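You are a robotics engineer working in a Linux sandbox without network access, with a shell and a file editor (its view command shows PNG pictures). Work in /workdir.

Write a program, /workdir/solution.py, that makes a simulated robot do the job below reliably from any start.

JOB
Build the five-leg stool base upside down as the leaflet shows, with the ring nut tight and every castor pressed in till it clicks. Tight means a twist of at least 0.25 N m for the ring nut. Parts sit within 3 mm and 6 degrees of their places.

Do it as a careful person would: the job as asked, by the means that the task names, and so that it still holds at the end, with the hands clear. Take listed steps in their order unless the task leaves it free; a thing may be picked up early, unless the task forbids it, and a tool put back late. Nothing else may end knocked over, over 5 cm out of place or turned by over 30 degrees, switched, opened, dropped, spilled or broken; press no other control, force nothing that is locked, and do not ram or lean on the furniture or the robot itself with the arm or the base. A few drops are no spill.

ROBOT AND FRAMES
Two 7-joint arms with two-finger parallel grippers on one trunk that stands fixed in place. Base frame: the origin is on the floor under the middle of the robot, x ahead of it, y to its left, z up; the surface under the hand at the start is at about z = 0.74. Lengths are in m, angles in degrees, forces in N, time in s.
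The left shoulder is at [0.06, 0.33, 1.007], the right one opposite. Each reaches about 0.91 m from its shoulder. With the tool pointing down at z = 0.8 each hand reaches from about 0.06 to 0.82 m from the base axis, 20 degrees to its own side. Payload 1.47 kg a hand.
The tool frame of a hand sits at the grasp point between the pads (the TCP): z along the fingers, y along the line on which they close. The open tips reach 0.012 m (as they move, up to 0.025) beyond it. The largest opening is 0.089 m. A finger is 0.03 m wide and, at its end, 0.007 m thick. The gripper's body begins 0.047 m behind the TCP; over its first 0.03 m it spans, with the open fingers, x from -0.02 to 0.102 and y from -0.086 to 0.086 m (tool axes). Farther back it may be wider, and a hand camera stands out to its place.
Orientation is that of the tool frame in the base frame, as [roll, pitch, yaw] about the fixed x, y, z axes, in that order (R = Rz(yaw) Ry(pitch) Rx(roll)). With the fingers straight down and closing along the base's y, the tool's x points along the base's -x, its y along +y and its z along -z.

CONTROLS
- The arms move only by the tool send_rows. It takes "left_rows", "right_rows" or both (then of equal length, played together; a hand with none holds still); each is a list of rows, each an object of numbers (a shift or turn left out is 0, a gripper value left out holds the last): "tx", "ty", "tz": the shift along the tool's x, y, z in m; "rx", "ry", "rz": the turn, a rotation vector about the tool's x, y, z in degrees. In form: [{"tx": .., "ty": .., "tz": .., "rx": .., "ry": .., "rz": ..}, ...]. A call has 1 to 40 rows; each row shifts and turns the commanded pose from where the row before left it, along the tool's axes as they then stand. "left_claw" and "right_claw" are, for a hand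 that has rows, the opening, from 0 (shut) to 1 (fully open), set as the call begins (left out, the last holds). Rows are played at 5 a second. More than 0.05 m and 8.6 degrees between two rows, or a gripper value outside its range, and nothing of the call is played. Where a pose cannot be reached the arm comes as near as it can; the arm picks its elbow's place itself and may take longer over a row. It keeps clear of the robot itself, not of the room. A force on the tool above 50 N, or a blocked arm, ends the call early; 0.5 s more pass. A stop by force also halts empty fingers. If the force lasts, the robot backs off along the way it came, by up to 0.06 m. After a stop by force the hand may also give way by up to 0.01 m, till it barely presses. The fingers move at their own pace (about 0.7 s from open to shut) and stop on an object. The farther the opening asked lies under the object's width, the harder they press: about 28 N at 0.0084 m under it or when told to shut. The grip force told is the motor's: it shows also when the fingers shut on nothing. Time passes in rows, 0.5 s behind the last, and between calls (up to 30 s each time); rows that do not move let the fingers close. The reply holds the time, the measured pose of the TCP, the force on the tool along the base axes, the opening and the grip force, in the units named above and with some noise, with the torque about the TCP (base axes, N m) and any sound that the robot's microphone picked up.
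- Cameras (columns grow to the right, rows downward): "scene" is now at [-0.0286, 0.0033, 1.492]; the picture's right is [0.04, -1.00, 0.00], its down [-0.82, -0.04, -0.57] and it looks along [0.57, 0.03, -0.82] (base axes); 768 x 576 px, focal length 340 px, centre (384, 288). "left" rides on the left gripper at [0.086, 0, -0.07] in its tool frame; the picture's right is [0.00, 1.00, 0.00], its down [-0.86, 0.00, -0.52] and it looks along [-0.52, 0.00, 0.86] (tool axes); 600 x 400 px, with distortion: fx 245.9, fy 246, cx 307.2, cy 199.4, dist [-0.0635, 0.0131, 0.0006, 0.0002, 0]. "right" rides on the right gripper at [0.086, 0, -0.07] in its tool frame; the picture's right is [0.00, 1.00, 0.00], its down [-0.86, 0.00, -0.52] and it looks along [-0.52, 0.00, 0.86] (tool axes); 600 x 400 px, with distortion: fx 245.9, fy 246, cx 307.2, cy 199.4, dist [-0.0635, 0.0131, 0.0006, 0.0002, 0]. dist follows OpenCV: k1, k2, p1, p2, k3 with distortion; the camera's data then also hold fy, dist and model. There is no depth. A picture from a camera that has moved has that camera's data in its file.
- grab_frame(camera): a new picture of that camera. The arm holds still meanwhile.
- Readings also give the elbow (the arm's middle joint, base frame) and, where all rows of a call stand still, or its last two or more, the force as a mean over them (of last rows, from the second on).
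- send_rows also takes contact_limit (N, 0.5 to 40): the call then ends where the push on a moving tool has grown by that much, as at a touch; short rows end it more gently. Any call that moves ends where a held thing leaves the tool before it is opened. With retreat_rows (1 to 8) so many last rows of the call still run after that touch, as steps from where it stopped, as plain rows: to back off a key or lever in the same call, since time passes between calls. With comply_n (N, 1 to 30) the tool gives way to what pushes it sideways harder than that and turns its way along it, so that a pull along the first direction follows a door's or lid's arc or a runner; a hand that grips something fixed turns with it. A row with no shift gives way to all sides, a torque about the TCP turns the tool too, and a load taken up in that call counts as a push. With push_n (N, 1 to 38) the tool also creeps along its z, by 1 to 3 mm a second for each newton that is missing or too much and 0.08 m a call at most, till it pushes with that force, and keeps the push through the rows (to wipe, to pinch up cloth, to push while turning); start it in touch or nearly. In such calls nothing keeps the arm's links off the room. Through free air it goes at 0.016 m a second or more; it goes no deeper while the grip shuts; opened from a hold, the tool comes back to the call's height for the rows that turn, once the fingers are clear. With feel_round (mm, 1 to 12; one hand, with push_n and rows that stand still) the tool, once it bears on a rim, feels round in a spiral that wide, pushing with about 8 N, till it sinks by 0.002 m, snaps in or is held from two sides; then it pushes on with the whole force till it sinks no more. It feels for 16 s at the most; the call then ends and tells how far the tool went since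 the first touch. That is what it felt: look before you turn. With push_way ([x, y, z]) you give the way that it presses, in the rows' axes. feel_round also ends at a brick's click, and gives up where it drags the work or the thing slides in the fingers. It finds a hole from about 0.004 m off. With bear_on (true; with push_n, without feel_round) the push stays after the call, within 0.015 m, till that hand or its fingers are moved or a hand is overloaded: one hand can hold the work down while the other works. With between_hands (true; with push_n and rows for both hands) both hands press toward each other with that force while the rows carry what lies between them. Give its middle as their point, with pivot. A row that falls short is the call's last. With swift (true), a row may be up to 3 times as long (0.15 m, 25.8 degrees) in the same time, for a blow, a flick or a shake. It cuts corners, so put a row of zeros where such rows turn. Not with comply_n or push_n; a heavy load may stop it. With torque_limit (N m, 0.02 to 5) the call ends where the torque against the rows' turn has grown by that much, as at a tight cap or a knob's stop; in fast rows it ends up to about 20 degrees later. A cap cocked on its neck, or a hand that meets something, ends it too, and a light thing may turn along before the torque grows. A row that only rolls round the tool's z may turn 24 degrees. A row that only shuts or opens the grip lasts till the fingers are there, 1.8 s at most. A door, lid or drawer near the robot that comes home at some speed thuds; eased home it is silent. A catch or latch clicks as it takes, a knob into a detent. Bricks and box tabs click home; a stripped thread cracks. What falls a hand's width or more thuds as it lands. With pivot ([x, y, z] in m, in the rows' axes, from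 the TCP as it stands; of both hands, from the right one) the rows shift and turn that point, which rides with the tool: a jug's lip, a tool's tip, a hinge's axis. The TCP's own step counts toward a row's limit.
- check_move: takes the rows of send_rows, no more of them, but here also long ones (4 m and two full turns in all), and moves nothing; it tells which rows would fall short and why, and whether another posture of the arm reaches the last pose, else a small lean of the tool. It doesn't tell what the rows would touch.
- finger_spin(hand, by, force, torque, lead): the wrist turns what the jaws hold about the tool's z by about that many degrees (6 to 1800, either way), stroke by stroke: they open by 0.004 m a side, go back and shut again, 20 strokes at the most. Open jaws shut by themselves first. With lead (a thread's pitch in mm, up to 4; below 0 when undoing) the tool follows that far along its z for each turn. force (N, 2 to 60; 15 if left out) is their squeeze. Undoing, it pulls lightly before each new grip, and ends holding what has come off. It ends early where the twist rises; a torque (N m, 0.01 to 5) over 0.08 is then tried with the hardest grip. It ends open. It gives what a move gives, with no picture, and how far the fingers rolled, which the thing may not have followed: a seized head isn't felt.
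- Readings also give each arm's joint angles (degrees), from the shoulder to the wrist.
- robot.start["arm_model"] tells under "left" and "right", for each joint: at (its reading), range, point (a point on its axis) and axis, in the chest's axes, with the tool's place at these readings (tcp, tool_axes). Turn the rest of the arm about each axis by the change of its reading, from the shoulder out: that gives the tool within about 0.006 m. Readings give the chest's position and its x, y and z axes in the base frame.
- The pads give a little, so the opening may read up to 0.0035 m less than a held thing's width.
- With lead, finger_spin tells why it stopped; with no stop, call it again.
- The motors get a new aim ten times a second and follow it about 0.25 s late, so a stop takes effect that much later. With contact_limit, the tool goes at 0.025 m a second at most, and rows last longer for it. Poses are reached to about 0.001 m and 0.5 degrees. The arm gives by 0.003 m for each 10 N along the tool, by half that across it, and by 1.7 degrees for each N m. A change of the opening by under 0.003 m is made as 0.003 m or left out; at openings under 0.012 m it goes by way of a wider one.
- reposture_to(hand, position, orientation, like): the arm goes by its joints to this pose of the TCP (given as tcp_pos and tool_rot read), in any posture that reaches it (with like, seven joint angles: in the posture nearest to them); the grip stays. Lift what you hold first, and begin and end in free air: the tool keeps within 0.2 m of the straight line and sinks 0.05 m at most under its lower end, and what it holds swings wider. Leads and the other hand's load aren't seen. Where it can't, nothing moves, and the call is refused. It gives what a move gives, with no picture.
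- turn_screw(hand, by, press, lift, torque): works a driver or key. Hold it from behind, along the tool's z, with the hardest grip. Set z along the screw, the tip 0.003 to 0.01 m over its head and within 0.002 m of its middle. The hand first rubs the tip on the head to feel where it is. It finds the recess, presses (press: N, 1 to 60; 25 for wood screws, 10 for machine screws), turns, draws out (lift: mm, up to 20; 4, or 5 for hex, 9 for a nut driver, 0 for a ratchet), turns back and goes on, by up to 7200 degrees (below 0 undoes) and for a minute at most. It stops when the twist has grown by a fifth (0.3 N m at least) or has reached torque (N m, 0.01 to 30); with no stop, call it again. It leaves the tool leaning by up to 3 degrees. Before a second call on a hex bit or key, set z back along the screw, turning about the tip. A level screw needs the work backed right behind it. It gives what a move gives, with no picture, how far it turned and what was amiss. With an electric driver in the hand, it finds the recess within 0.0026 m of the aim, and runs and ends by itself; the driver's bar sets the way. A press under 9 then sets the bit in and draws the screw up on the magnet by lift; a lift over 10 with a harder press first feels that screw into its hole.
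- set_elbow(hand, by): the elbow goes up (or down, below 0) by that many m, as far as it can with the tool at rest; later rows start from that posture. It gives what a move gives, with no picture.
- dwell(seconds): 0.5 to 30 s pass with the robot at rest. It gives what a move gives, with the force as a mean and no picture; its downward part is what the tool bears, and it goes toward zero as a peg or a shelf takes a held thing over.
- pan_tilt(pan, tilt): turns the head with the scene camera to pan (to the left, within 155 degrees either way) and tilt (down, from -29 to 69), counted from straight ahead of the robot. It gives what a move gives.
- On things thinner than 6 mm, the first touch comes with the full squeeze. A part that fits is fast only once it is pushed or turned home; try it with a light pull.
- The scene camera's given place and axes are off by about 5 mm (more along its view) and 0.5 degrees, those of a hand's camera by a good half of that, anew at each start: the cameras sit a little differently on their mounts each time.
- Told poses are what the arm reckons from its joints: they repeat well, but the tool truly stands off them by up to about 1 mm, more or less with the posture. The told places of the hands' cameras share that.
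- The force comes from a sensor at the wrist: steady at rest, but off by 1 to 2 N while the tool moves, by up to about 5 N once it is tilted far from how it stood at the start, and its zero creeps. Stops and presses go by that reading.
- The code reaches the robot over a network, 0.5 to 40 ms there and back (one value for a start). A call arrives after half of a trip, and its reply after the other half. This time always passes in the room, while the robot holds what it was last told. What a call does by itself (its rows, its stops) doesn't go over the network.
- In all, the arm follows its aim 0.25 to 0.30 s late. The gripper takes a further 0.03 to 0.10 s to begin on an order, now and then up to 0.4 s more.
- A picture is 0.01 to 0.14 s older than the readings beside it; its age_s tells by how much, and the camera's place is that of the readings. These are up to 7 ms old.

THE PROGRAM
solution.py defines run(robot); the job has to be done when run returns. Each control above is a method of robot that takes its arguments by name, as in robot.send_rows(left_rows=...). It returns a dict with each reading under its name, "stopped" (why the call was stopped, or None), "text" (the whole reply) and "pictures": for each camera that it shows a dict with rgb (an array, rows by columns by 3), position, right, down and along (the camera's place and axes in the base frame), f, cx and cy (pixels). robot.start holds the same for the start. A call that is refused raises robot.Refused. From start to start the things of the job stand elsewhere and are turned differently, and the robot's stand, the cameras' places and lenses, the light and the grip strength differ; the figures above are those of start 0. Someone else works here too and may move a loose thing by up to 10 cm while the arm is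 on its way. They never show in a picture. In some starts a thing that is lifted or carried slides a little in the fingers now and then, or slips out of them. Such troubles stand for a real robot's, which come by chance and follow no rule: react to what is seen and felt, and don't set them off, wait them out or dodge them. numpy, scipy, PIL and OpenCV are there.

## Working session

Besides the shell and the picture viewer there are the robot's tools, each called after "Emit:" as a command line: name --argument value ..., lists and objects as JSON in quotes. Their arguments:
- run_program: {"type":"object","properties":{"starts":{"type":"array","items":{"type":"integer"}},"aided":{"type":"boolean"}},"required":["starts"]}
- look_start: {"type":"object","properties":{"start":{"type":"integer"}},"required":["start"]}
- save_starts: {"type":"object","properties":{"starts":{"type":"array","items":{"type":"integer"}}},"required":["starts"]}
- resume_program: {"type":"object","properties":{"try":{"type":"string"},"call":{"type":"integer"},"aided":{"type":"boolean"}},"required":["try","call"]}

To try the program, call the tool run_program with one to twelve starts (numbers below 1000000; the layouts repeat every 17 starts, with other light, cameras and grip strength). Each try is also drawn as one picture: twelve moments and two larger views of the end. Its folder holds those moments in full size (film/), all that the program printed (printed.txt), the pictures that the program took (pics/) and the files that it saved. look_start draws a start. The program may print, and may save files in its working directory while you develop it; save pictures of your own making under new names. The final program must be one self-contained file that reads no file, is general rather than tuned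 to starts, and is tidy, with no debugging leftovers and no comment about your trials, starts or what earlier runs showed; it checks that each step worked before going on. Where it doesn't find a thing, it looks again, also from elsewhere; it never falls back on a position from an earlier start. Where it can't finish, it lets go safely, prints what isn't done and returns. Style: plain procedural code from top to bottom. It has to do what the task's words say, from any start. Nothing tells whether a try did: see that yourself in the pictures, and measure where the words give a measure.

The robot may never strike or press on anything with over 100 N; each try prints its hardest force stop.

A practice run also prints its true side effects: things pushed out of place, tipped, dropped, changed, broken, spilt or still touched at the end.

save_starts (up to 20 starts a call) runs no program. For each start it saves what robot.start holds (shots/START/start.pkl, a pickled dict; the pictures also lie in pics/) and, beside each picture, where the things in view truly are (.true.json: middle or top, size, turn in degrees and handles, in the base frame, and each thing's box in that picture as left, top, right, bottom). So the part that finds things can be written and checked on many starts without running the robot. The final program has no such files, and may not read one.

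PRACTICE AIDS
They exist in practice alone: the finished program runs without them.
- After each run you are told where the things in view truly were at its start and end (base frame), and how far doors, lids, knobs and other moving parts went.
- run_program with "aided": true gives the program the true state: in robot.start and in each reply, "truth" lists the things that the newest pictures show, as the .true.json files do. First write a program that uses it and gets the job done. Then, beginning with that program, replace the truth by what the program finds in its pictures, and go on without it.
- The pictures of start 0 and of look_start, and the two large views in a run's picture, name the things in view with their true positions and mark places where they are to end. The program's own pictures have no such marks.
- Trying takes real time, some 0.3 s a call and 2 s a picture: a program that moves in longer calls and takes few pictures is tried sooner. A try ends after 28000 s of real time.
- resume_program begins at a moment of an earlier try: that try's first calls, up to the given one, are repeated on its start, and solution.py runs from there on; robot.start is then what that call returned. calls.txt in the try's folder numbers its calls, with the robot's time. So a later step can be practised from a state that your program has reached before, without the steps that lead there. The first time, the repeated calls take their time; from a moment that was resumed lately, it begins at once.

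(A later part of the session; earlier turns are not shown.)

```bash
cd /workdir && cat src/d_models.py src/e_sight.py
```

```text
def hub_pieces():
    pieces = [drum("metal", 62, 0, 46), drum("metal", 19.4, 46, 73.8, 13.85),
              drum("metal", 19.4, 73.8, 75.7, 13.85, top=17.2)]
    for k in range(5):
        at = turn(Z, 72 * k)
        pieces += [brick(None, 34.15, 46.4, 13.15, 7.8, 46, at=at), brick(None, 45, 63, 7.27, 7.8, 46, at=at),
                   brick(None, 60, 61.57, 7.27, 7.8, 46, at=at)]
    return pieces


def leg_pieces():
    return [brick("black", 0, 10.6, 12.43, 9, 45.8), brick("black", 9.6, 29.8, 6.5, 7.8, 45.8),
            brick("black", 28.8, 194, 17.9, 0, 45.3, 12.95, 25.3),
            drum("black", 14.95, 0, 39.8, at=shift(202.4)), drum(None, 8.33, 8, 39.8, at=shift(202.4))]


def castor_pieces():
    axle = shift(19.2, 0, 59) @ turn(X, 90)
    pieces = [drum("steel", 3.5, 0, 2.6, top=5.48, density=0.5), drum("steel", 5.48, 2.6, 27.6, density=0.5),
              drum("black", 10.6, 26.45, 52), drum(None, 26, -23.45, 23.45, at=axle),
              drum("black", 28.65, -23.45, 23.45, 26, arc=(170.2, 310), at=axle),
              drum("black", 11.3, -3.8, 3.8, at=axle), brick("black", 0, 26, 10, -3.8, 3.8, at=axle @ turn(Z, 240))]
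    for at in (axle, axle @ turn(X, 180)):
        pieces += [drum("tyre", 23.9, 4.85, 14, top=25, at=at), drum("tyre", 25, 14, 23.1, top=23.9, at=at),
                   drum("black", 18.9, 22.1, 23.9, at=at)]
    return pieces


def tray_pieces():
    pieces = [brick("wood", -210.4, 210.4, 130.3, 0, 12), brick("wood", -196.4, 168.8, 14.2, 11, 40, at=shift(0, -88)),
              drum("wood", 15.6, 11, 18.3, at=shift(-80, 69))]
    for k in range(5):
        pieces += [drum(None, 5.7, 12, 40, at=shift(84 * k - 182, -88)),
                   drum("wood", 4.2, 11, 22.6, at=shift(84 * k - 168, -17.6))]
    return pieces


MODELS = {
    "hub": build(hub_pieces()),
    "leg": build(leg_pieces()),
    "plate": build([drum("brass", 57.5, 0, 4.1, 19.85), drum("brass", 26, 3, 16, 19.85)]),
    "nut": build([drum("orange", 27.7, 0, 18, 19.6)]),
    "insert": build([drum("white", 7.9, 0, 26.4, 5.8), drum("white", 11.6, 25.4, 31.1, 5.8)]),
    "castor": build(castor_pieces(), density=2.5),
    "tray": build(tray_pieces(), 2),
    "board": build([brick("wood", -210, 210, 125, 0, 12)], 2),
    "leaflet": build([brick("white", 0, 4, 210, 0, 320)], 2),
}

BOARDS = ("tray", "board")
WHEEL = shift(0.0192, 0, 0.059)
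RACK_HOLES = np.array([[0.084 * k - 0.182, -0.088, 0.015] for k in range(5)])
RACK_LEAN = 3  # degrees by which a castor hangs over in the rack
LEG_SEATS = [turn(Z, 72 * k) @ shift(0.035) for k in range(5)]
SOCKET = shift(0.2024)
INSERT_SEAT, CASTOR_SEAT = SOCKET @ shift(z=0.0155), SOCKET @ shift(z=0.0237)


# ---------------------------------------------------------------- the things on the table

def parts_of(*kinds, state=None):
    return [part for part in ROOM["parts"] if part["kind"] in kinds and state in (None, part["state"])]


def loose_parts():
    return parts_of("leg", "plate", "nut", "insert", "castor", state="loose")


def without(things, *parts):
    return [thing for thing in things if not any(thing is part for part in parts)]


def things_but(*parts):
    """Everything on the table, without these parts and what the hands hold."""
    return without(ROOM["parts"], *parts, *ROBOT["held"].values())


def middle_of(part):
    return apply(part["pose"], MODELS[part["kind"]]["middle"][None])[0]


def gap_to(things, points, most=0.04):
    """Distance of points from these things, up to most."""
    gap = np.full(points.shape[:-1], most)
    low = points[..., 2] < ROOM["table"] + 0.14 + most
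    spots, nearest = points[low], gap[low]
    for thing in things:
        model = MODELS[thing["kind"]]
        body = apply(thing["pose"], model["skin"][::5])
        near = ((spots > body.min(0) - most - 0.005) & (spots < body.max(0) + most + 0.005)).all(1)
        nearest[near] = np.minimum(nearest[near], distance_to(model, apply(inverse(thing["pose"]), spots[near])))
    gap[low] = nearest
    return gap


def floor_under(points):
    """The height of the table or the board under each point."""
    flat = points * [1, 1, 0] + (ROOM["table"] + 0.006) * Z
    return ROOM["table"] + 0.012 * (gap_to(parts_of(*BOARDS), flat, 0.002) < 0)


def grounded(kind, frames):
    """Poses lowered or raised till the thing touches the table or a board."""
    skin = apply(frames, MODELS[kind]["skin"][:600])
    result = frames.copy()
    result[..., 2, 3] += np.max(floor_under(skin) - skin[..., 2], -1)
    return result


def riders_of(part):
    """The parts that are fitted to this one."""
    return [thing for thing in ROOM["parts"] if thing["state"] == "built" and thing["base"] is part]


def move(part, frame):
    """Note a part's new pose, and that of everything fitted to it."""
    for rider in riders_of(part):
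        move(rider, frame @ inverse(part["pose"]) @ rider["pose"])
    part["pose"] = frame
# ---------------------------------------------------------------- pictures

PIXEL_SHIFT = np.array([-0.5, 0.55])
CLOSE_UP = (12, 6, 3, 2.5)


def tip_reach(width):
    """How far the fingertips stand beyond the TCP at this opening."""
    return np.sqrt(0.055 ** 2 - (0.0355 - (FULL_OPENING - width) / 2) ** 2) - 0.030


def hand_boxes(width):
    """Boxes (middles and half sizes, tool frame) that cover the fingers, the body and the camera."""
    half, tip = width / 2, tip_reach(width)
    spans = []
    for side in (1, -1):
        for x, inner, outer, back, front in ((0.015, half, half + 0.007, tip - 0.022, tip),
                                             (0.015, half, half + 0.012, tip - 0.047, tip - 0.022),
                                             (0.016, half, half + 0.04, tip - 0.075, tip - 0.047),
                                             (0.018, 0.02, 0.055 + half / 2, -0.1, tip - 0.075)):
            spans.append([(-x, x), sorted((side * inner, side * outer)), (back, front)])
    spans.append([(-0.022, 0.022), (-0.03, 0.03), (-0.09, -0.047)])
    spans.append([(-0.04, 0.04), (-0.05, 0.05), (-0.17, -0.077)])
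    spans.append([(0.062, 0.104), (-0.02, 0.02), (-0.11, -0.047)])
    spans = np.array(spans)
    return spans.mean(2), (spans[..., 1] - spans[..., 0]) / 2


def camera_of(view):
    """The camera's true pose: the told one, put right by what was learnt of its mount."""
    return view["told"] @ ROBOT["mount"][view["camera"]]


def make_view(camera, picture):
    axes = np.array([picture["right"], picture["down"], picture["along"]]).T
    told = pose(Rotation.from_matrix(axes).as_matrix(), picture["position"])
    smooth = cv2.GaussianBlur(picture["rgb"].astype(np.float32), (0, 0), 0.7)
    slopes = [np.rint(cv2.Sobel(smooth, cv2.CV_32F, dx, 1 - dx, scale=2)).astype(np.int16) for dx in (1, 0)]
    return {
        "camera": camera, "told": told, "rgb": picture["rgb"], "slopes": slopes,
        "grain": float(np.median(np.abs(slopes[0]))) / 16 + 0.25,
        "focus": np.array([picture["f"], picture.get("fy", picture["f"])]),
        "centre": np.array([picture["cx"], picture["cy"]]) + PIXEL_SHIFT,
        "lens": picture.get("dist", np.zeros(5)),
        "hands": {hand: (tool(hand), opening(hand), joints(hand)) for hand in HANDS},
        "load": [{"kind": part["kind"], "pose": tool(hand) @ part["in_hand"]}
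                 for hand, part in ROBOT["held"].items() if hand == camera],
    }


def pixels(view, points):
    """Where points, given in the camera's frame, show in its picture."""
    depth = np.maximum(points[..., 2], 1e-3)
    x, y = np.clip(points[..., 0] / depth, -2, 2), np.clip(points[..., 1] / depth, -2, 2)
    k1, k2, p1, p2, k3 = view["lens"]
    r2 = x * x + y * y
    gain = 1 + r2 * (k1 + r2 * (k2 + r2 * k3))
    bent = np.stack([x * gain + 2 * p1 * x * y + p2 * (r2 + 2 * x * x),
                     y * gain + p1 * (r2 + 2 * y * y) + 2 * p2 * x * y], -1)
    return bent * view["focus"] + view["centre"]


def in_picture(view, spots, margin=3):
    rows, columns = view["rgb"].shape[:2]
    return ((spots > margin) & (spots < np.array([columns, rows]) - 1 - margin)).all(-1)


def sample(image, spots):
    """The image's values at a two-dimensional array of pixel places."""
    return cv2.remap(image, spots.astype(np.float32), None, cv2.INTER_LINEAR, borderMode=cv2.BORDER_REPLICATE)


def behind_hands(view, points, margin=0.0015):
    """Which points (base frame) are hidden from the camera by a hand or an arm."""
    eye = camera_of(view)[:3, 3]
    hidden = np.zeros(len(points), bool)
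    for hand, (frame, width, posture) in view["hands"].items():
        middles, halves = hand_boxes(width)
        if hand == view["camera"]:
            middles, halves = middles[:-1], halves[:-1]
        else:
            centres, radii = arm_balls(hand, posture[None])
            rays = points - eye
            share = np.clip((centres[0] - eye) @ rays.T / (rays * rays).sum(1), 0, 1)
            hidden |= (length(eye + share[..., None] * rays - centres[0][:, None]) < radii[:, None] + 0.01).any(0)
        start = apply(inverse(frame), eye[None])
        rays = apply(inverse(frame), points) - start + 1e-9
        ends = [(middles[:, None] + side * (halves[:, None] + margin) - start) / rays for side in (1, -1)]
        enter, leave = np.minimum(*ends).max(2), np.maximum(*ends).min(2)
        hidden |= ((enter < leave) & (enter < 1) & (leave > 0)).any(0)
    return hidden


RAY_STEPS = np.concatenate([np.arange(0.001, 0.012, 0.0012), np.geomspace(0.013, 0.16, 26)])[:, None, None]


def behind_parts(eye, points, parts):
    """Which points (base frame) are hidden from eye by these parts."""
    hidden = np.zeros(len(points), bool)
    if len(points):
        trail = points + RAY_STEPS * unit(eye - points)
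        low, high = trail.min((0, 1)), trail.max((0, 1))
        for part in parts:
            model = MODELS[part["kind"]]
            skin = apply(part["pose"], model["skin"][:80])
            if (skin.max(0) > low - 0.01).all() and (skin.min(0) < high + 0.01).all():
                hidden |= (distance_to(model, apply(inverse(part["pose"]), trail)) < 0).any(0)
    return hidden


def seen_edges(view, kind, seen_at, others):
    """The visible edge points (part's frame) of a part that stands at seen_at in the camera's frame."""
    camera = camera_of(view)
    model, frame = MODELS[kind], camera @ seen_at
    points, tangents, outward = outline(model, inverse(seen_at)[:3, 3])
    local = apply(seen_at, points)
    keep = in_picture(view, pixels(view, local)) & (local[:, 2] > 0.03)
    keep &= np.abs(np.sum(unit(local) * (tangents @ seen_at[:3, :3].T), 1)) < 0.94
    keep &= distance_to(model, points) < 1.2 * model["cell"]
    lifted = apply(frame, points + 0.9 * model["cell"] * outward)
    keep[keep] = ~behind_hands(view, apply(frame, points[keep]))
    keep[keep] = ~behind_parts(camera[:3, 3], lifted[keep], [{"kind": kind, "pose": frame}, *view["load"], *others])
    return points[keep], tangents[keep]


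def find_edges(view, spots, normals, reach):
    """Along each normal: where the picture has edges (pixels from the spot) and how clear they are."""
    step = 0.5 if reach < 6 else 1.0
    offsets = np.arange(-reach - step, reach + 1.5 * step, step)
    sideways = normals[:, ::-1] * [1, -1]
    trail = spots[:, None] + offsets[:, None] * normals[:, None]
    dx, dy = (sum(sample(slope, trail + aside * sideways[:, None]) for aside in (-1.3, 0, 1.3)) / 48
              for slope in view["slopes"])
    across = length(dx * normals[:, None, None, 0] + dy * normals[:, None, None, 1]) / np.sqrt(3)
    along = length(dx * sideways[:, None, None, 0] + dy * sideways[:, None, None, 1]) / np.sqrt(3)
    before, here, after = across[:, :-2], across[:, 1:-1], across[:, 2:]
    peak = (here > before) & (here >= after)
    places = offsets[1:-1] + step * 0.5 * (after - before) / np.maximum(2 * here - before - after, 1e-6) * peak
    clear = np.maximum(0, here - 1.2 * along[:, 1:-1] - 1.3 * view["grain"])
    return places, peak * clear / (clear + 2.5)


def align(sightings, place, spread, reaches):
    """Fit models' edges to pictures.

    A sighting is (view, kind, parts that may hide it); place(values) gives, for each sighting, the
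    part's pose in the camera's frame; spread is how far each value is expected to be from zero.
    Returns the values and, for each sighting, how many edge points are borne out and how many should show.
    """
    values = np.zeros(len(spread))
    for reach in reaches:
        poses = place(values)
        trials = np.array([place(values + 1e-5 * change) for change in np.eye(len(values))])
        rates, places, clear, owners = [], [], [], []
        for k, (view, kind, others) in enumerate(sightings):
            points, tangents = seen_edges(view, kind, poses[k], others)
            if len(points) == 0:
                continue
            spots = pixels(view, apply(poses[k], points))
            normals = unit(pixels(view, apply(poses[k], points + 1e-4 * tangents)) - spots)[:, ::-1] * [1, -1]
            rates.append(((pixels(view, apply(trials[:, k], points)) - spots) * normals).sum(2).T / 1e-5)
            found = find_edges(view, spots, normals, reach)
            places.append(found[0])
            clear.append(found[1])
            owners += [k] * len(points)
        if not rates:
            return values, np.zeros(len(sightings)), np.zeros(len(sightings))
        rates, places, clear = np.vstack(rates) * spread, np.vstack(places), np.vstack(clear)
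        change = np.zeros(len(values))
        for blur in np.geomspace(reach / 2, max(0.6, reach / 8), 10):
            pull = clear * np.exp(-0.5 * ((places - (rates @ change)[:, None]) / blur) ** 2)
            total = pull.sum(1)
            weight = total / (total + 0.2)
            goal = (pull * places).sum(1) / (total + 1e-9)
            weighted = rates.T * weight / 2.0
            change = np.linalg.solve(weighted @ rates + np.eye(len(values)), weighted @ goal - values / spread)
        values = values + change * spread
    return values, np.bincount(owners, weight, len(sightings)), np.bincount(owners, None, len(sightings))


def in_si(spread):
    """Shifts in mm and turns in degrees, as metres and radians."""
    return np.array(spread) * ([0.001] * 3 + [np.pi / 180] * 3)


def refit(part, views, spread, reaches=(8, 4, 2.5), others=(), axes=None, riders=()):
    """A part's pose fitted to pictures, with the share of its edge points that they bear out.

    The spread is in mm and degrees, along axes or else the base's. Riders are parts that move along,
    each with the play that it has in its own frame; they are fitted too.
    """
    group, middle = [part] + [rider for rider, _ in riders], pose(axes, middle_of(part))
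    cameras = np.array([inverse(camera_of(view)) for view in views]).reshape(-1, 1, 4, 4)
    members = inverse(middle) @ np.array([member["pose"] for member in group])

    def poses_at(values):
        plays = nudge(np.vstack([np.zeros(6), values[6:].reshape(-1, 6)]))
        return middle @ nudge(values[:6]) @ members @ plays

    sightings = [(view, member["kind"], without([*group, *others], member)) for view in views for member in group]
    spreads = in_si([spread] + [play for _, play in riders]).ravel()
    values, *counts = align(sightings, lambda values: (cameras @ poses_at(values)).reshape(-1, 4, 4), spreads, reaches)
    borne, due = np.reshape(counts, (2, -1, len(group))).sum(1)
    fits = [{"kind": member["kind"], "pose": frame, "share": good / max(count, 50), "proof": good - 0.3 * count}
            for member, frame, good, count in zip(group, poses_at(values), borne, due)]
    return {**fits[0], "riders": fits[1:]}


def calibrate(views, hub):
    """Learn how a camera sits on its mount from its pictures of the hub; False where they don't agree."""
    camera, points = views[0]["camera"], MODELS["hub"]["skin"][:60]
    fits = [refit(hub, [view], (5, 5, 5, 1, 1, 3), CLOSE_UP) for view in views]
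    seen = [pixels(view, apply(inverse(camera_of(view)) @ fit["pose"], points)) for view, fit in zip(views, fits)]
    spread = in_si([(3, 3, 3, 0.35, 0.35, 0.35), (3, 3, 0.3, 0.02, 0.02, 2)]).ravel()

    def misses(values):
        mount, slide = nudge(values.reshape(2, 6))
        spots = [pixels(view, apply(inverse(view["told"] @ mount) @ hub["pose"] @ slide, points)) for view in views]
        return np.append(np.subtract(spots, seen) / 2, values / spread)

    result = optimize.least_squares(misses, np.zeros(12), x_scale=spread)
    if min(fit["share"] for fit in fits) < 0.3 or result.fun[:-12].std() > 0.5:
        return False
    ROBOT["mount"][camera] = nudge(result.x[:6])
    return True
```

```bash
cd /workdir && cat src/f_finding.py
```

```text
# ---------------------------------------------------------------- finding things

PAINTS = ("black", "tyre", "white", "orange", "brass", "wood", "edge")
VOXEL = 0.004

# The ways in which each kind of thing may lie, and the turns about the upright to try for each.
LIES = {
    "leaflet": [(turn(Y, 30), range(-24, 25, 3))],
    "tray": [(np.eye(4), range(-30, 31, 3))],
    "board": [(np.eye(4), range(-45, 46, 3))],
    "hub": [(np.eye(4), range(0, 72, 6))],
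    "plate": [(np.eye(4), [0])],
    "nut": [(np.eye(4), [0]), (turn(Y, 90), range(0, 180, 15))],
    "leg": [(turn(X, roll), range(first, first + 180, 5)) for roll in (0, 90, -90, 180) for first in (0, 180)],
    "castor": [(lie, range(0, 360, 15)) for lie in
               [turn(Y, pitch) for pitch in (RACK_LEAN, -125, -92, 55, 120, 170)] + [turn(X, 90), turn(X, -90)]],
    "insert": [(np.eye(4), [0]), (turn(Y, 180), [0])]
              + [(turn(Y, 81.5), range(first, first + 180, 20)) for first in (0, 180)],
}

# What a fit needs to count: its share of edges and its tint; and how many guesses are tried at one place.
PROOF = {"tray": (0.15, 0.3, 2), "board": (0.15, 0.3, 2), "hub": (0.25, 0, 2), "plate": (0.3, 0.35, 2),
         "nut": (0.25, 0.6, 2), "leg": (0.3, 0.4, 6), "castor": (0.3, 0.5, 2), "insert": (0.3, 0.25, 4)}
WAYS = unit(np.random.default_rng(0).normal(size=(400, 3)))


def ramp(values, zero, one):
    return np.clip((values - zero) / (one - zero), 0, 1)


def grid_of(xs, ys, z):
    return np.stack(np.broadcast_arrays(xs[:, None], ys[None], z), -1).astype(np.float32)


def robot_mask(view):
    """Where the picture shows a hand or an arm."""
    mask = np.zeros(view["rgb"].shape[:2], np.uint8)
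    back = inverse(camera_of(view))
    corners = np.array([[x, y, z] for x in (-1, 1) for y in (-1, 1) for z in (-1, 1)])
    for hand, (frame, width, posture) in view["hands"].items():
        middles, halves = hand_boxes(width)
        shapes = list(apply(back @ frame, middles[:, None] + (halves[:, None] + 0.002) * corners))
        if hand == view["camera"]:
            shapes = shapes[:-2]
        else:
            centres, radii = arm_balls(hand, posture[None])
            balls = apply(back, centres[0])[:, None] + radii[:, None, None] * corners
            shapes += [np.vstack(pair) for pair in zip(balls, balls[1:])]
        for shape in shapes:
            if shape[:, 2].min() > 0.005:
                cv2.fillConvexPoly(mask, cv2.convexHull(pixels(view, shape).astype(np.int32)), 1)
    return mask


def shown(view, points, mask):
    """Where points (base frame) lie in the picture, and how much that view counts for them."""
    local = apply(inverse(camera_of(view)).astype(np.float32), points)
    spots = pixels(view, local)
    free = in_picture(view, spots) & (local[..., 2] > 0.05) & (sample(mask, spots) == 0)
    return spots, free * (camera_of(view)[2, 3] - points[..., 2]) ** 2 / length(local) ** 3


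def even_colours(view, mask):
    """The picture's colours as shares of the bare table's."""
    rgb = cv2.GaussianBlur(view["rgb"].astype(np.float32), (0, 0), 0.8) + 3
    table = grid_of(ROOM["front"] + np.arange(0.02, 0.6, 0.008), np.arange(ROOM["wall"], 0.62, 0.008), ROOM["table"])
    spots, weight = shown(view, table, mask)
    colours = sample(rgb, spots)[weight > 0] if weight.any() else rgb.reshape(-1, 3)
    level = np.percentile(colours[:, 0], 60)
    grey = colours[(colours[:, 2] > 0.8 * colours[:, 0]) & (colours[:, 0] > 0.6 * level)]
    rgb /= level * (np.median(grey / grey[:, :1], 0) if len(grey) > 20 else 1)
    around = cv2.medianBlur((np.clip(rgb[::4, ::4, 0], 0.8, 1.3) * 150).astype(np.uint8), 21) / np.float32(150)
    return rgb / cv2.resize(around, rgb.shape[1::-1])[..., None]


def paint_maps(view):
    """For each paint, how well each pixel fits it (0 to 255), and the robot's mask."""
    if "paints" not in view:
        mask = robot_mask(view)
        red, green, blue = np.moveaxis(even_colours(view, mask), -1, 0)
        greenness, blueness = green / red, blue / red
        slope = length(np.hypot(*np.float32(view["slopes"]))) / 28 / (view["rgb"].mean(2) + 20)
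        maps = [ramp(red, 0.68, 0.48) * ramp(blueness, 0.6, 0.75),
                ramp(red, 0.25, 0.45) * ramp(red, 0.98, 0.82) * ramp(blueness, 0.8, 0.92),
                ramp(blue, 1.02, 1.22),
                ramp(greenness, 0.72, 0.6),
                ramp(blueness, 0.56, 0.46) * ramp(greenness, 0.6, 0.7),
                ramp(blueness, 0.86, 0.76) * ramp(greenness, 0.62, 0.72),
                cv2.GaussianBlur(cv2.dilate(ramp(slope, 0.015, 0.05), np.ones((2, 2))), (0, 0), 1.0)]
        view["paints"] = (255 * np.stack(maps, -1)).astype(np.uint8), mask
    return view["paints"]


def paint_volume(views, low, high):
    """For each paint and voxel over a patch of the table, the share of the views that show the paint there."""
    xs, ys = (np.arange(a, b, VOXEL) for a, b in zip(low, high))
    layers = []
    for z in ROOM["table"] + np.arange(0, 0.112, VOXEL):
        total, weights = 0, 0.2
        for view in views:
            maps, mask = paint_maps(view)
            spots, weight = shown(view, grid_of(xs, ys, z), mask)
            total, weights = total + sample(maps, spots) * weight[..., None], weights + weight
        layers.append((total / weights[..., None]).astype(np.uint8))
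    return {"paints": np.ascontiguousarray(np.moveaxis(layers, -1, 0)), "low": np.array(low), "views": views}


def resting(kind, lie, height):
    """The pose of a thing that lies so, with its middle over the origin and its lowest point at height."""
    model = MODELS[kind]
    x, y, _ = apply(lie, model["middle"][None])[0]
    return shift(-x, -y, height - apply(lie, model["skin"])[:, 2].min()) @ lie


def marks_of(kind, frame):
    """Groups of points by which a thing is known from above: each with its places, paints and weight."""
    model, body = MODELS[kind], [{"kind": kind, "pose": frame}]
    skin, edges = apply(frame, model["skin"]), apply(frame, model["edges"])
    top = ROOM["table"] + 0.105
    faces = np.flatnonzero((model["normals"] @ frame[2, :3] > 0.45) & (skin[:, 2] < top) & (model["paints"] != "steel"))
    faces = faces[:200][~behind_parts(frame[:3, 3] + 9 * Z, skin[faces[:200]] + 0.003 * Z, body)][:100]
    paints = np.array([PAINTS.index(paint if paint in PAINTS else "edge") for paint in model["paints"][faces]])
    lifted = apply(frame, model["edges"] + model["cell"] * model["outward"])
    edges = edges[~behind_parts(frame[:3, 3] + 9 * Z, lifted, body) & (edges[:, 2] < top)]
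    edges = edges[::len(edges) // 100 + 1]

    rim = cv2.convexHull(skin[skin[:, 2] < top, :2].astype(np.float32))[:, 0]
    steps = np.concatenate([[0], np.cumsum(length(np.roll(rim, -1, 0) - rim))])
    along = np.linspace(0, steps[-1], 40, endpoint=False)
    rim = np.stack([np.interp(along, steps[:-1], values, period=steps[-1]) for values in rim.T], 1)
    rim += 0.009 * unit(np.roll(rim, -1, 0) - np.roll(rim, 1, 0))[:, ::-1] * [1, -1]
    nearest = length(rim[:, None] - skin[faces, :2]).argmin(1)
    return [(skin[faces], paints, 0.1 if kind == "hub" else 0.7),
            (edges, np.full(len(edges), PAINTS.index("edge")), 0.9 if kind == "hub" else 0.5),
            (np.column_stack([rim, skin[faces[nearest], 2]]), paints[nearest], -0.5)]


def heights_for(kind):
    """How high a thing may lie: on the table, on a board or, once the stool has legs, on one of them."""
    if kind in ("leaflet", "hub", *BOARDS):
        return [0.0]
    on_legs = [0.027, 0.04] if parts_of("leg", state="built") else []
    return [0.002, 0.019 if kind == "plate" else 0.014] + on_legs


def guesses(volume, kind):
    """Poses at which the volume's paints look like this kind of thing, with their scores, the best first."""
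    rows, columns = volume["paints"].shape[2:]
    margin, found = 75, []
    padded = np.pad(volume["paints"], ((0, 0), (0, 0), (margin, margin), (margin, margin)))
    for lie, headings in LIES[kind]:
        best, which, frames = np.zeros((rows, columns), np.float32), np.zeros((rows, columns), int), []
        for height in heights_for(kind):
            frame = resting(kind, lie, ROOM["table"] + height)
            marks = marks_of(kind, frame)
            for heading in headings:
                score = np.zeros((rows, columns), np.float32)
                for points, paints, weight in marks:
                    cells = np.rint((apply(turn(Z, heading), points) - ROOM["table"] * Z) / VOXEL).astype(int)
                    total = np.zeros((rows, columns), np.uint16)
                    for (i, j, k), paint in zip(cells + [margin, margin, 0], paints):
                        total += padded[paint, max(k, 0), i:i + rows, j:j + columns]
                    score += total * np.float32(weight / 255 / len(points))
                which[score > best] = len(frames)
                best = np.maximum(best, score)
                frames.append(turn(Z, heading) @ frame)
        for cell in np.argwhere((best == ndimage.maximum_filter(best, 5)) & (best > 0.15)):
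            found.append((float(best[tuple(cell)]), shift(*(volume["low"] + VOXEL * cell)) @ frames[which[tuple(cell)]]))
    return sorted(found, key=lambda guess: -guess[0])


def best_views(views, point, count):
    weights = np.array([shown(view, point[None, None], paint_maps(view)[1])[1].item() for view in views])
    return [views[k] for k in np.argsort(-weights)[:count] if weights[k] > 0]


def overlap(part, things):
    """The share of a part's surface that lies inside the room's walls or in the place of another part."""
    skin = apply(part["pose"], MODELS[part["kind"]]["skin"][:300])
    rivals = [thing for thing in things if thing["kind"] not in BOARDS or part["kind"] in BOARDS]
    return np.mean((gap_to(rivals, skin, 0.002) < 0.001) | (room_gap(skin) < -0.006))


def sunk(kind, frames, things):
    """Whether a thing at each of these poses would be sunk into the table or one of these things."""
    skin = apply(frames, MODELS[kind]["skin"][:600])
    return np.sum(np.minimum(skin[..., 2] - ROOM["table"], gap_to(things, skin, 0.002)) < -0.003, -1) > 2


def tint(part, views, things):
    """How well the pictures' colours suit a part at its pose, from 0 to 1."""
    model, total, count = MODELS[part["kind"]], 0.0, 1e-6
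    known = np.flatnonzero(np.isin(model["paints"], PAINTS))[:500]
    points, normals = apply(part["pose"], model["skin"][known]), model["normals"][known] @ part["pose"][:3, :3].T
    paints = np.array([PAINTS.index(paint) for paint in model["paints"][known]], int)
    for view in views:
        eye = camera_of(view)[:3, 3]
        spots = pixels(view, apply(inverse(camera_of(view)), points))
        seen = in_picture(view, spots) & (np.sum(normals * unit(eye - points), 1) > 0.4) & (normals[:, 2] > 0.3)
        seen[seen] = ~behind_hands(view, points[seen])
        seen[seen] = ~behind_parts(eye, (points + 0.001 * normals)[seen], [part, *things])
        if seen.any():
            total += sample(paint_maps(view)[0], spots[None, seen])[0, np.arange(seen.sum()), paints[seen]].sum() / 255
            count += seen.sum()
    return total / count if len(known) else 1.0


def facing(kind):
    """For each of the ways to look at a model, how much of each surface point shows."""
    model = MODELS[kind]
    if "facing" not in model:
        points, normals, body = model["skin"][:300], model["normals"][:300], [{"kind": kind, "pose": np.eye(4)}]
        model["facing"] = np.array([np.maximum(0, normals @ way - 0.15)
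                                    * ~behind_parts(way, points + 0.001 * normals, body) for way in WAYS], np.float32)
    return model["facing"]


def castor_likeness(frames, shaded, count):
    """How well the light and dark of a castor at each pose matches the pictures."""
    model, total, area = MODELS["castor"], 0, 1
    exposed = facing("castor").mean(0)[:count] / 0.18
    upward = np.maximum(0, frames[:, 2, :3] @ model["normals"][:count].T)
    want = np.where(model["paints"][:count] == "black", 0.27 + 0.1 * upward, 0.15 + 0.46 * exposed + 0.23 * upward)
    want = np.log(want).astype(np.float32)
    for view, image in shaded:
        seen = (inverse(camera_of(view)) @ frames).astype(np.float32)
        way = -np.einsum("nij,ni->nj", seen[:, :3, :3], apply(seen, model["middle"][None])[:, 0])
        spots = pixels(view, apply(seen, model["skin"][:count].astype(np.float32)))
        shade, grey, free = np.moveaxis(sample(image, spots), -1, 0)
        weight = facing("castor")[(way @ WAYS.T).argmax(1), :count] * free * in_picture(view, spots)
        size = weight.sum(1) + 1e-3
        weight /= size[:, None]
        a, b = (values - (weight * values).sum(1, keepdims=True) for values in (shade, want))
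        pattern = (weight * a * b).sum(1) / np.sqrt(((weight * a * a).sum(1) + 0.01) * ((weight * b * b).sum(1) + 0.01))
        level = (weight * grey * np.exp(-0.5 * ((shade - want) / 0.3) ** 2)).sum(1)
        total, area = total + (pattern + level) / 2 * size, area + size
    return total / area


def jiggled(frames, distance, degrees, dice):
    """Castor poses shaken about their middles; every fourth is also spun about one of its axes."""
    spins = dice.normal(size=(len(frames), 3)) * degrees
    count = len(spins[1::4])
    spins[1::4] += np.eye(3)[dice.integers(0, 3, count)] * dice.uniform(-180, 180, (count, 1))
    moves = np.tile(np.eye(4), (len(frames), 1, 1))
    moves[:, :3, :3] = Rotation.from_rotvec(spins, degrees=True).as_matrix()
    moves[:, :3, 3] = dice.normal(size=(len(frames), 3)) * distance
    middle = shift(*MODELS["castor"]["middle"])
    return frames @ middle @ moves @ inverse(middle)


def varied(frames, scores, count):
    """The indices of the best castor poses, with no more than an eighth of them for one direction of the axle."""
    order = np.argsort(-scores)
    groups = np.abs(frames[order, :3, 1] @ WAYS[:24].T).argmax(1)
    ranks = np.cumsum(groups[:, None] == np.arange(24), 0)[np.arange(len(order)), groups]
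    return order[ranks <= count / 8][:count]


def castor_poses(frame, views):
    """A few different poses near this one at which the pictures' shades look like a castor."""
    shaded, dice = [], np.random.default_rng(0)
    for view in views:
        mask = paint_maps(view)[1]
        red, green, blue = np.moveaxis(even_colours(view, mask), -1, 0)
        shaded.append((view, np.stack([np.log(green), ramp(blue / red, 0.72, 0.86), 1 - mask], -1).astype(np.float32)))
    frames = np.vstack([[frame] * 50, jiggled(np.array([frame] * 4000), 0.008, 150, dice)])
    scores = castor_likeness(frames, shaded, 100)
    for keep, tries, step in ((400, 8, 5), (240, 8, 4), (120, 12, 3), (64, 16, 2.5), (32, 16, 2), (16, 24, 1.5)):
        best = frames[varied(frames, scores, keep)]
        frames = jiggled(np.repeat(best, tries, 0), step / 1000, 2.6 * step, dice)
        frames[::tries] = best
        scores = castor_likeness(frames, shaded, 100 if keep > 200 else 300).reshape(-1, tries)
        frames, scores = frames[tries * np.arange(len(best)) + scores.argmax(1)], scores.max(1)
    return [frames[k] for k in varied(frames, scores, 8) if scores[k] > 0.42]


def castor_holes():
    """The points at which the tip of a castor that stands in the rack or in a socket comes to rest."""
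    holes = [apply(tray["pose"], RACK_HOLES) for tray in parts_of("tray")]
    return np.vstack([np.zeros(3), *holes, *[(leg["pose"] @ CASTOR_SEAT)[:3, 3] for leg in parts_of("leg", state="built")]])


def castor_fit(guess, views, things):
    """A castor's wheels are fitted first, then its stem: upright in a hole, or where it shows best."""
    def fitted(frames, spread, reaches):
        fits = [refit({"kind": "castor", "pose": frame}, views, spread, reaches, things) for frame in frames]
        return sorted(fits, key=lambda fit: -fit["proof"])

    wheels = fitted([guess["pose"], *castor_poses(guess["pose"], views)], (3, 3, 3, 5, 5, 5), (6, 4, 2.5))[0]
    if wheels["share"] < 0.25:
        return wheels
    frames = np.array([wheels["pose"] @ WHEEL @ turn(Z, side) @ turn(Y, degrees) @ inverse(WHEEL)
                       for side in (0, 180) for degrees in range(0, 360, 2)])
    starts = []
    for side in frames[::6].reshape(2, -1, 4, 4):
        clear = ~sunk("castor", side, things)
        starts += [fit["pose"] for fit in fitted(side[clear | ~clear.any()], (1, 1, 1, 2, 2, 2), (3,))[:3]]
    free = fitted(starts, (2, 2, 2, 3, 3, 3), (3, 2.5, 2.5))[0]
    misses = length(frames[:, None, :3, 3] - castor_holes()).min(1) + (frames[:, 2, 2] < 0.966)
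    if misses.min() < 0.01:
        axle = frames[misses.argmin()] @ WHEEL
        lean = RACK_LEAN * (floor_under(axle[None, :3, 3])[0] > ROOM["table"])
        upright = shift(*axle[:3, 3]) @ turn(Z, heading_of(axle[:3, 1]) - 90) @ turn(Y, lean) @ inverse(WHEEL)
        standing = fitted([upright], (2, 2, 2, 0.05, 0.05, 3), (3, 2.5, 2.5))[0]
        if standing["proof"] > 0.8 * free["proof"]:
            return {**standing, "firm": True}
    return free


def level_fit(guess, views, things):
    """A free fit, replaced by one that stands level if the pictures suit that as well."""
    kind = guess["kind"]
    if kind in (*BOARDS, "hub"):
        return {**refit(guess, views, (8, 8, 0.1, 0.05, 0.05, 3), (10, 6, 4, 3, 2.5), things), "firm": True}
    fit = refit(guess, views, (4, 4, 5, 8, 8, 8), (10, 6, 4, 3, 2.5), things)
    if fit["share"] > 0.25 and angle_between(fit["pose"][:3, 2], Z) < 25:
        level = shift(*middle_of(fit)) @ turn(Z, heading_of(fit["pose"][:3, 0])) @ shift(*-MODELS[kind]["middle"])
        for frame, rise in ((grounded(kind, level), 0.1), (level, 2)):
            trial = refit({"kind": kind, "pose": frame}, views, (3, 3, rise, 0.05, 0.05, 2), (5, 3, 2.5), things)
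            if trial["share"] > 0.88 * fit["share"] and not sunk(kind, trial["pose"], things):
                return {**trial, "firm": True}
    return fit


def full_fit(guess, views, things):
    return (castor_fit if guess["kind"] == "castor" else level_fit)(guess, views, things)


def proven(fit, views, things):
    """Whether the pictures' edges and colours bear a fit out; its tint is noted."""
    least_share, least_tint, _ = PROOF[fit["kind"]]
    fit["tint"] = min(tint(fit, views, things), 0.7)
    return fit["share"] > least_share and fit["tint"] >= least_tint * ramp(fit["share"], 0.55, least_share)


def find(volume, kind, count, things):
    """Up to count things of a kind, apart from these things, that the volume's pictures bear out."""
    fits, tried, bearers = [], np.zeros((0, 3)), parts_of(*BOARDS) + parts_of("hub", "leg", "plate", state="built")
    least_share, _, per_place = PROOF[kind]
    for _, frame in guesses(volume, kind):
        guess = {"kind": kind, "pose": frame}
        middle, sure = middle_of(guess), [fit for fit in fits if fit["share"] > least_share + 0.12]
        if len(tried) == per_place * (count + 3) + 10 or (len(sure) >= count and len(tried) > count + 1):
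            break
        if middle[0] < ROOM["front"] - 0.015 or np.sum(length(tried - middle) < 0.03) >= per_place:
            continue
        below = middle - np.arange(0, 0.08, 0.01)[:, None] * Z
        if overlap(guess, things + sure) > 0.3 or gap_to(without(things + sure, *bearers), below).min() < 0:
            continue
        views = best_views(volume["views"], middle, 5)
        if len(views) < 2:
            continue
        tried = np.vstack([tried, middle])
        fit = full_fit(guess, views, things)
        if proven(fit, views, things) and overlap(fit, things + sure) < 0.12:
            fits.append(fit)
    found = []
    for fit in sorted(fits, key=lambda fit: -fit["share"] - 0.4 * fit["tint"]):
        if len(found) < count and overlap(fit, things + found) < 0.12:
            found.append({"state": "loose", "base": None, "firm": False, "doubted": False,
                          "shunned": [], "stops": [], "mishaps": 0, **fit})
    return found
```

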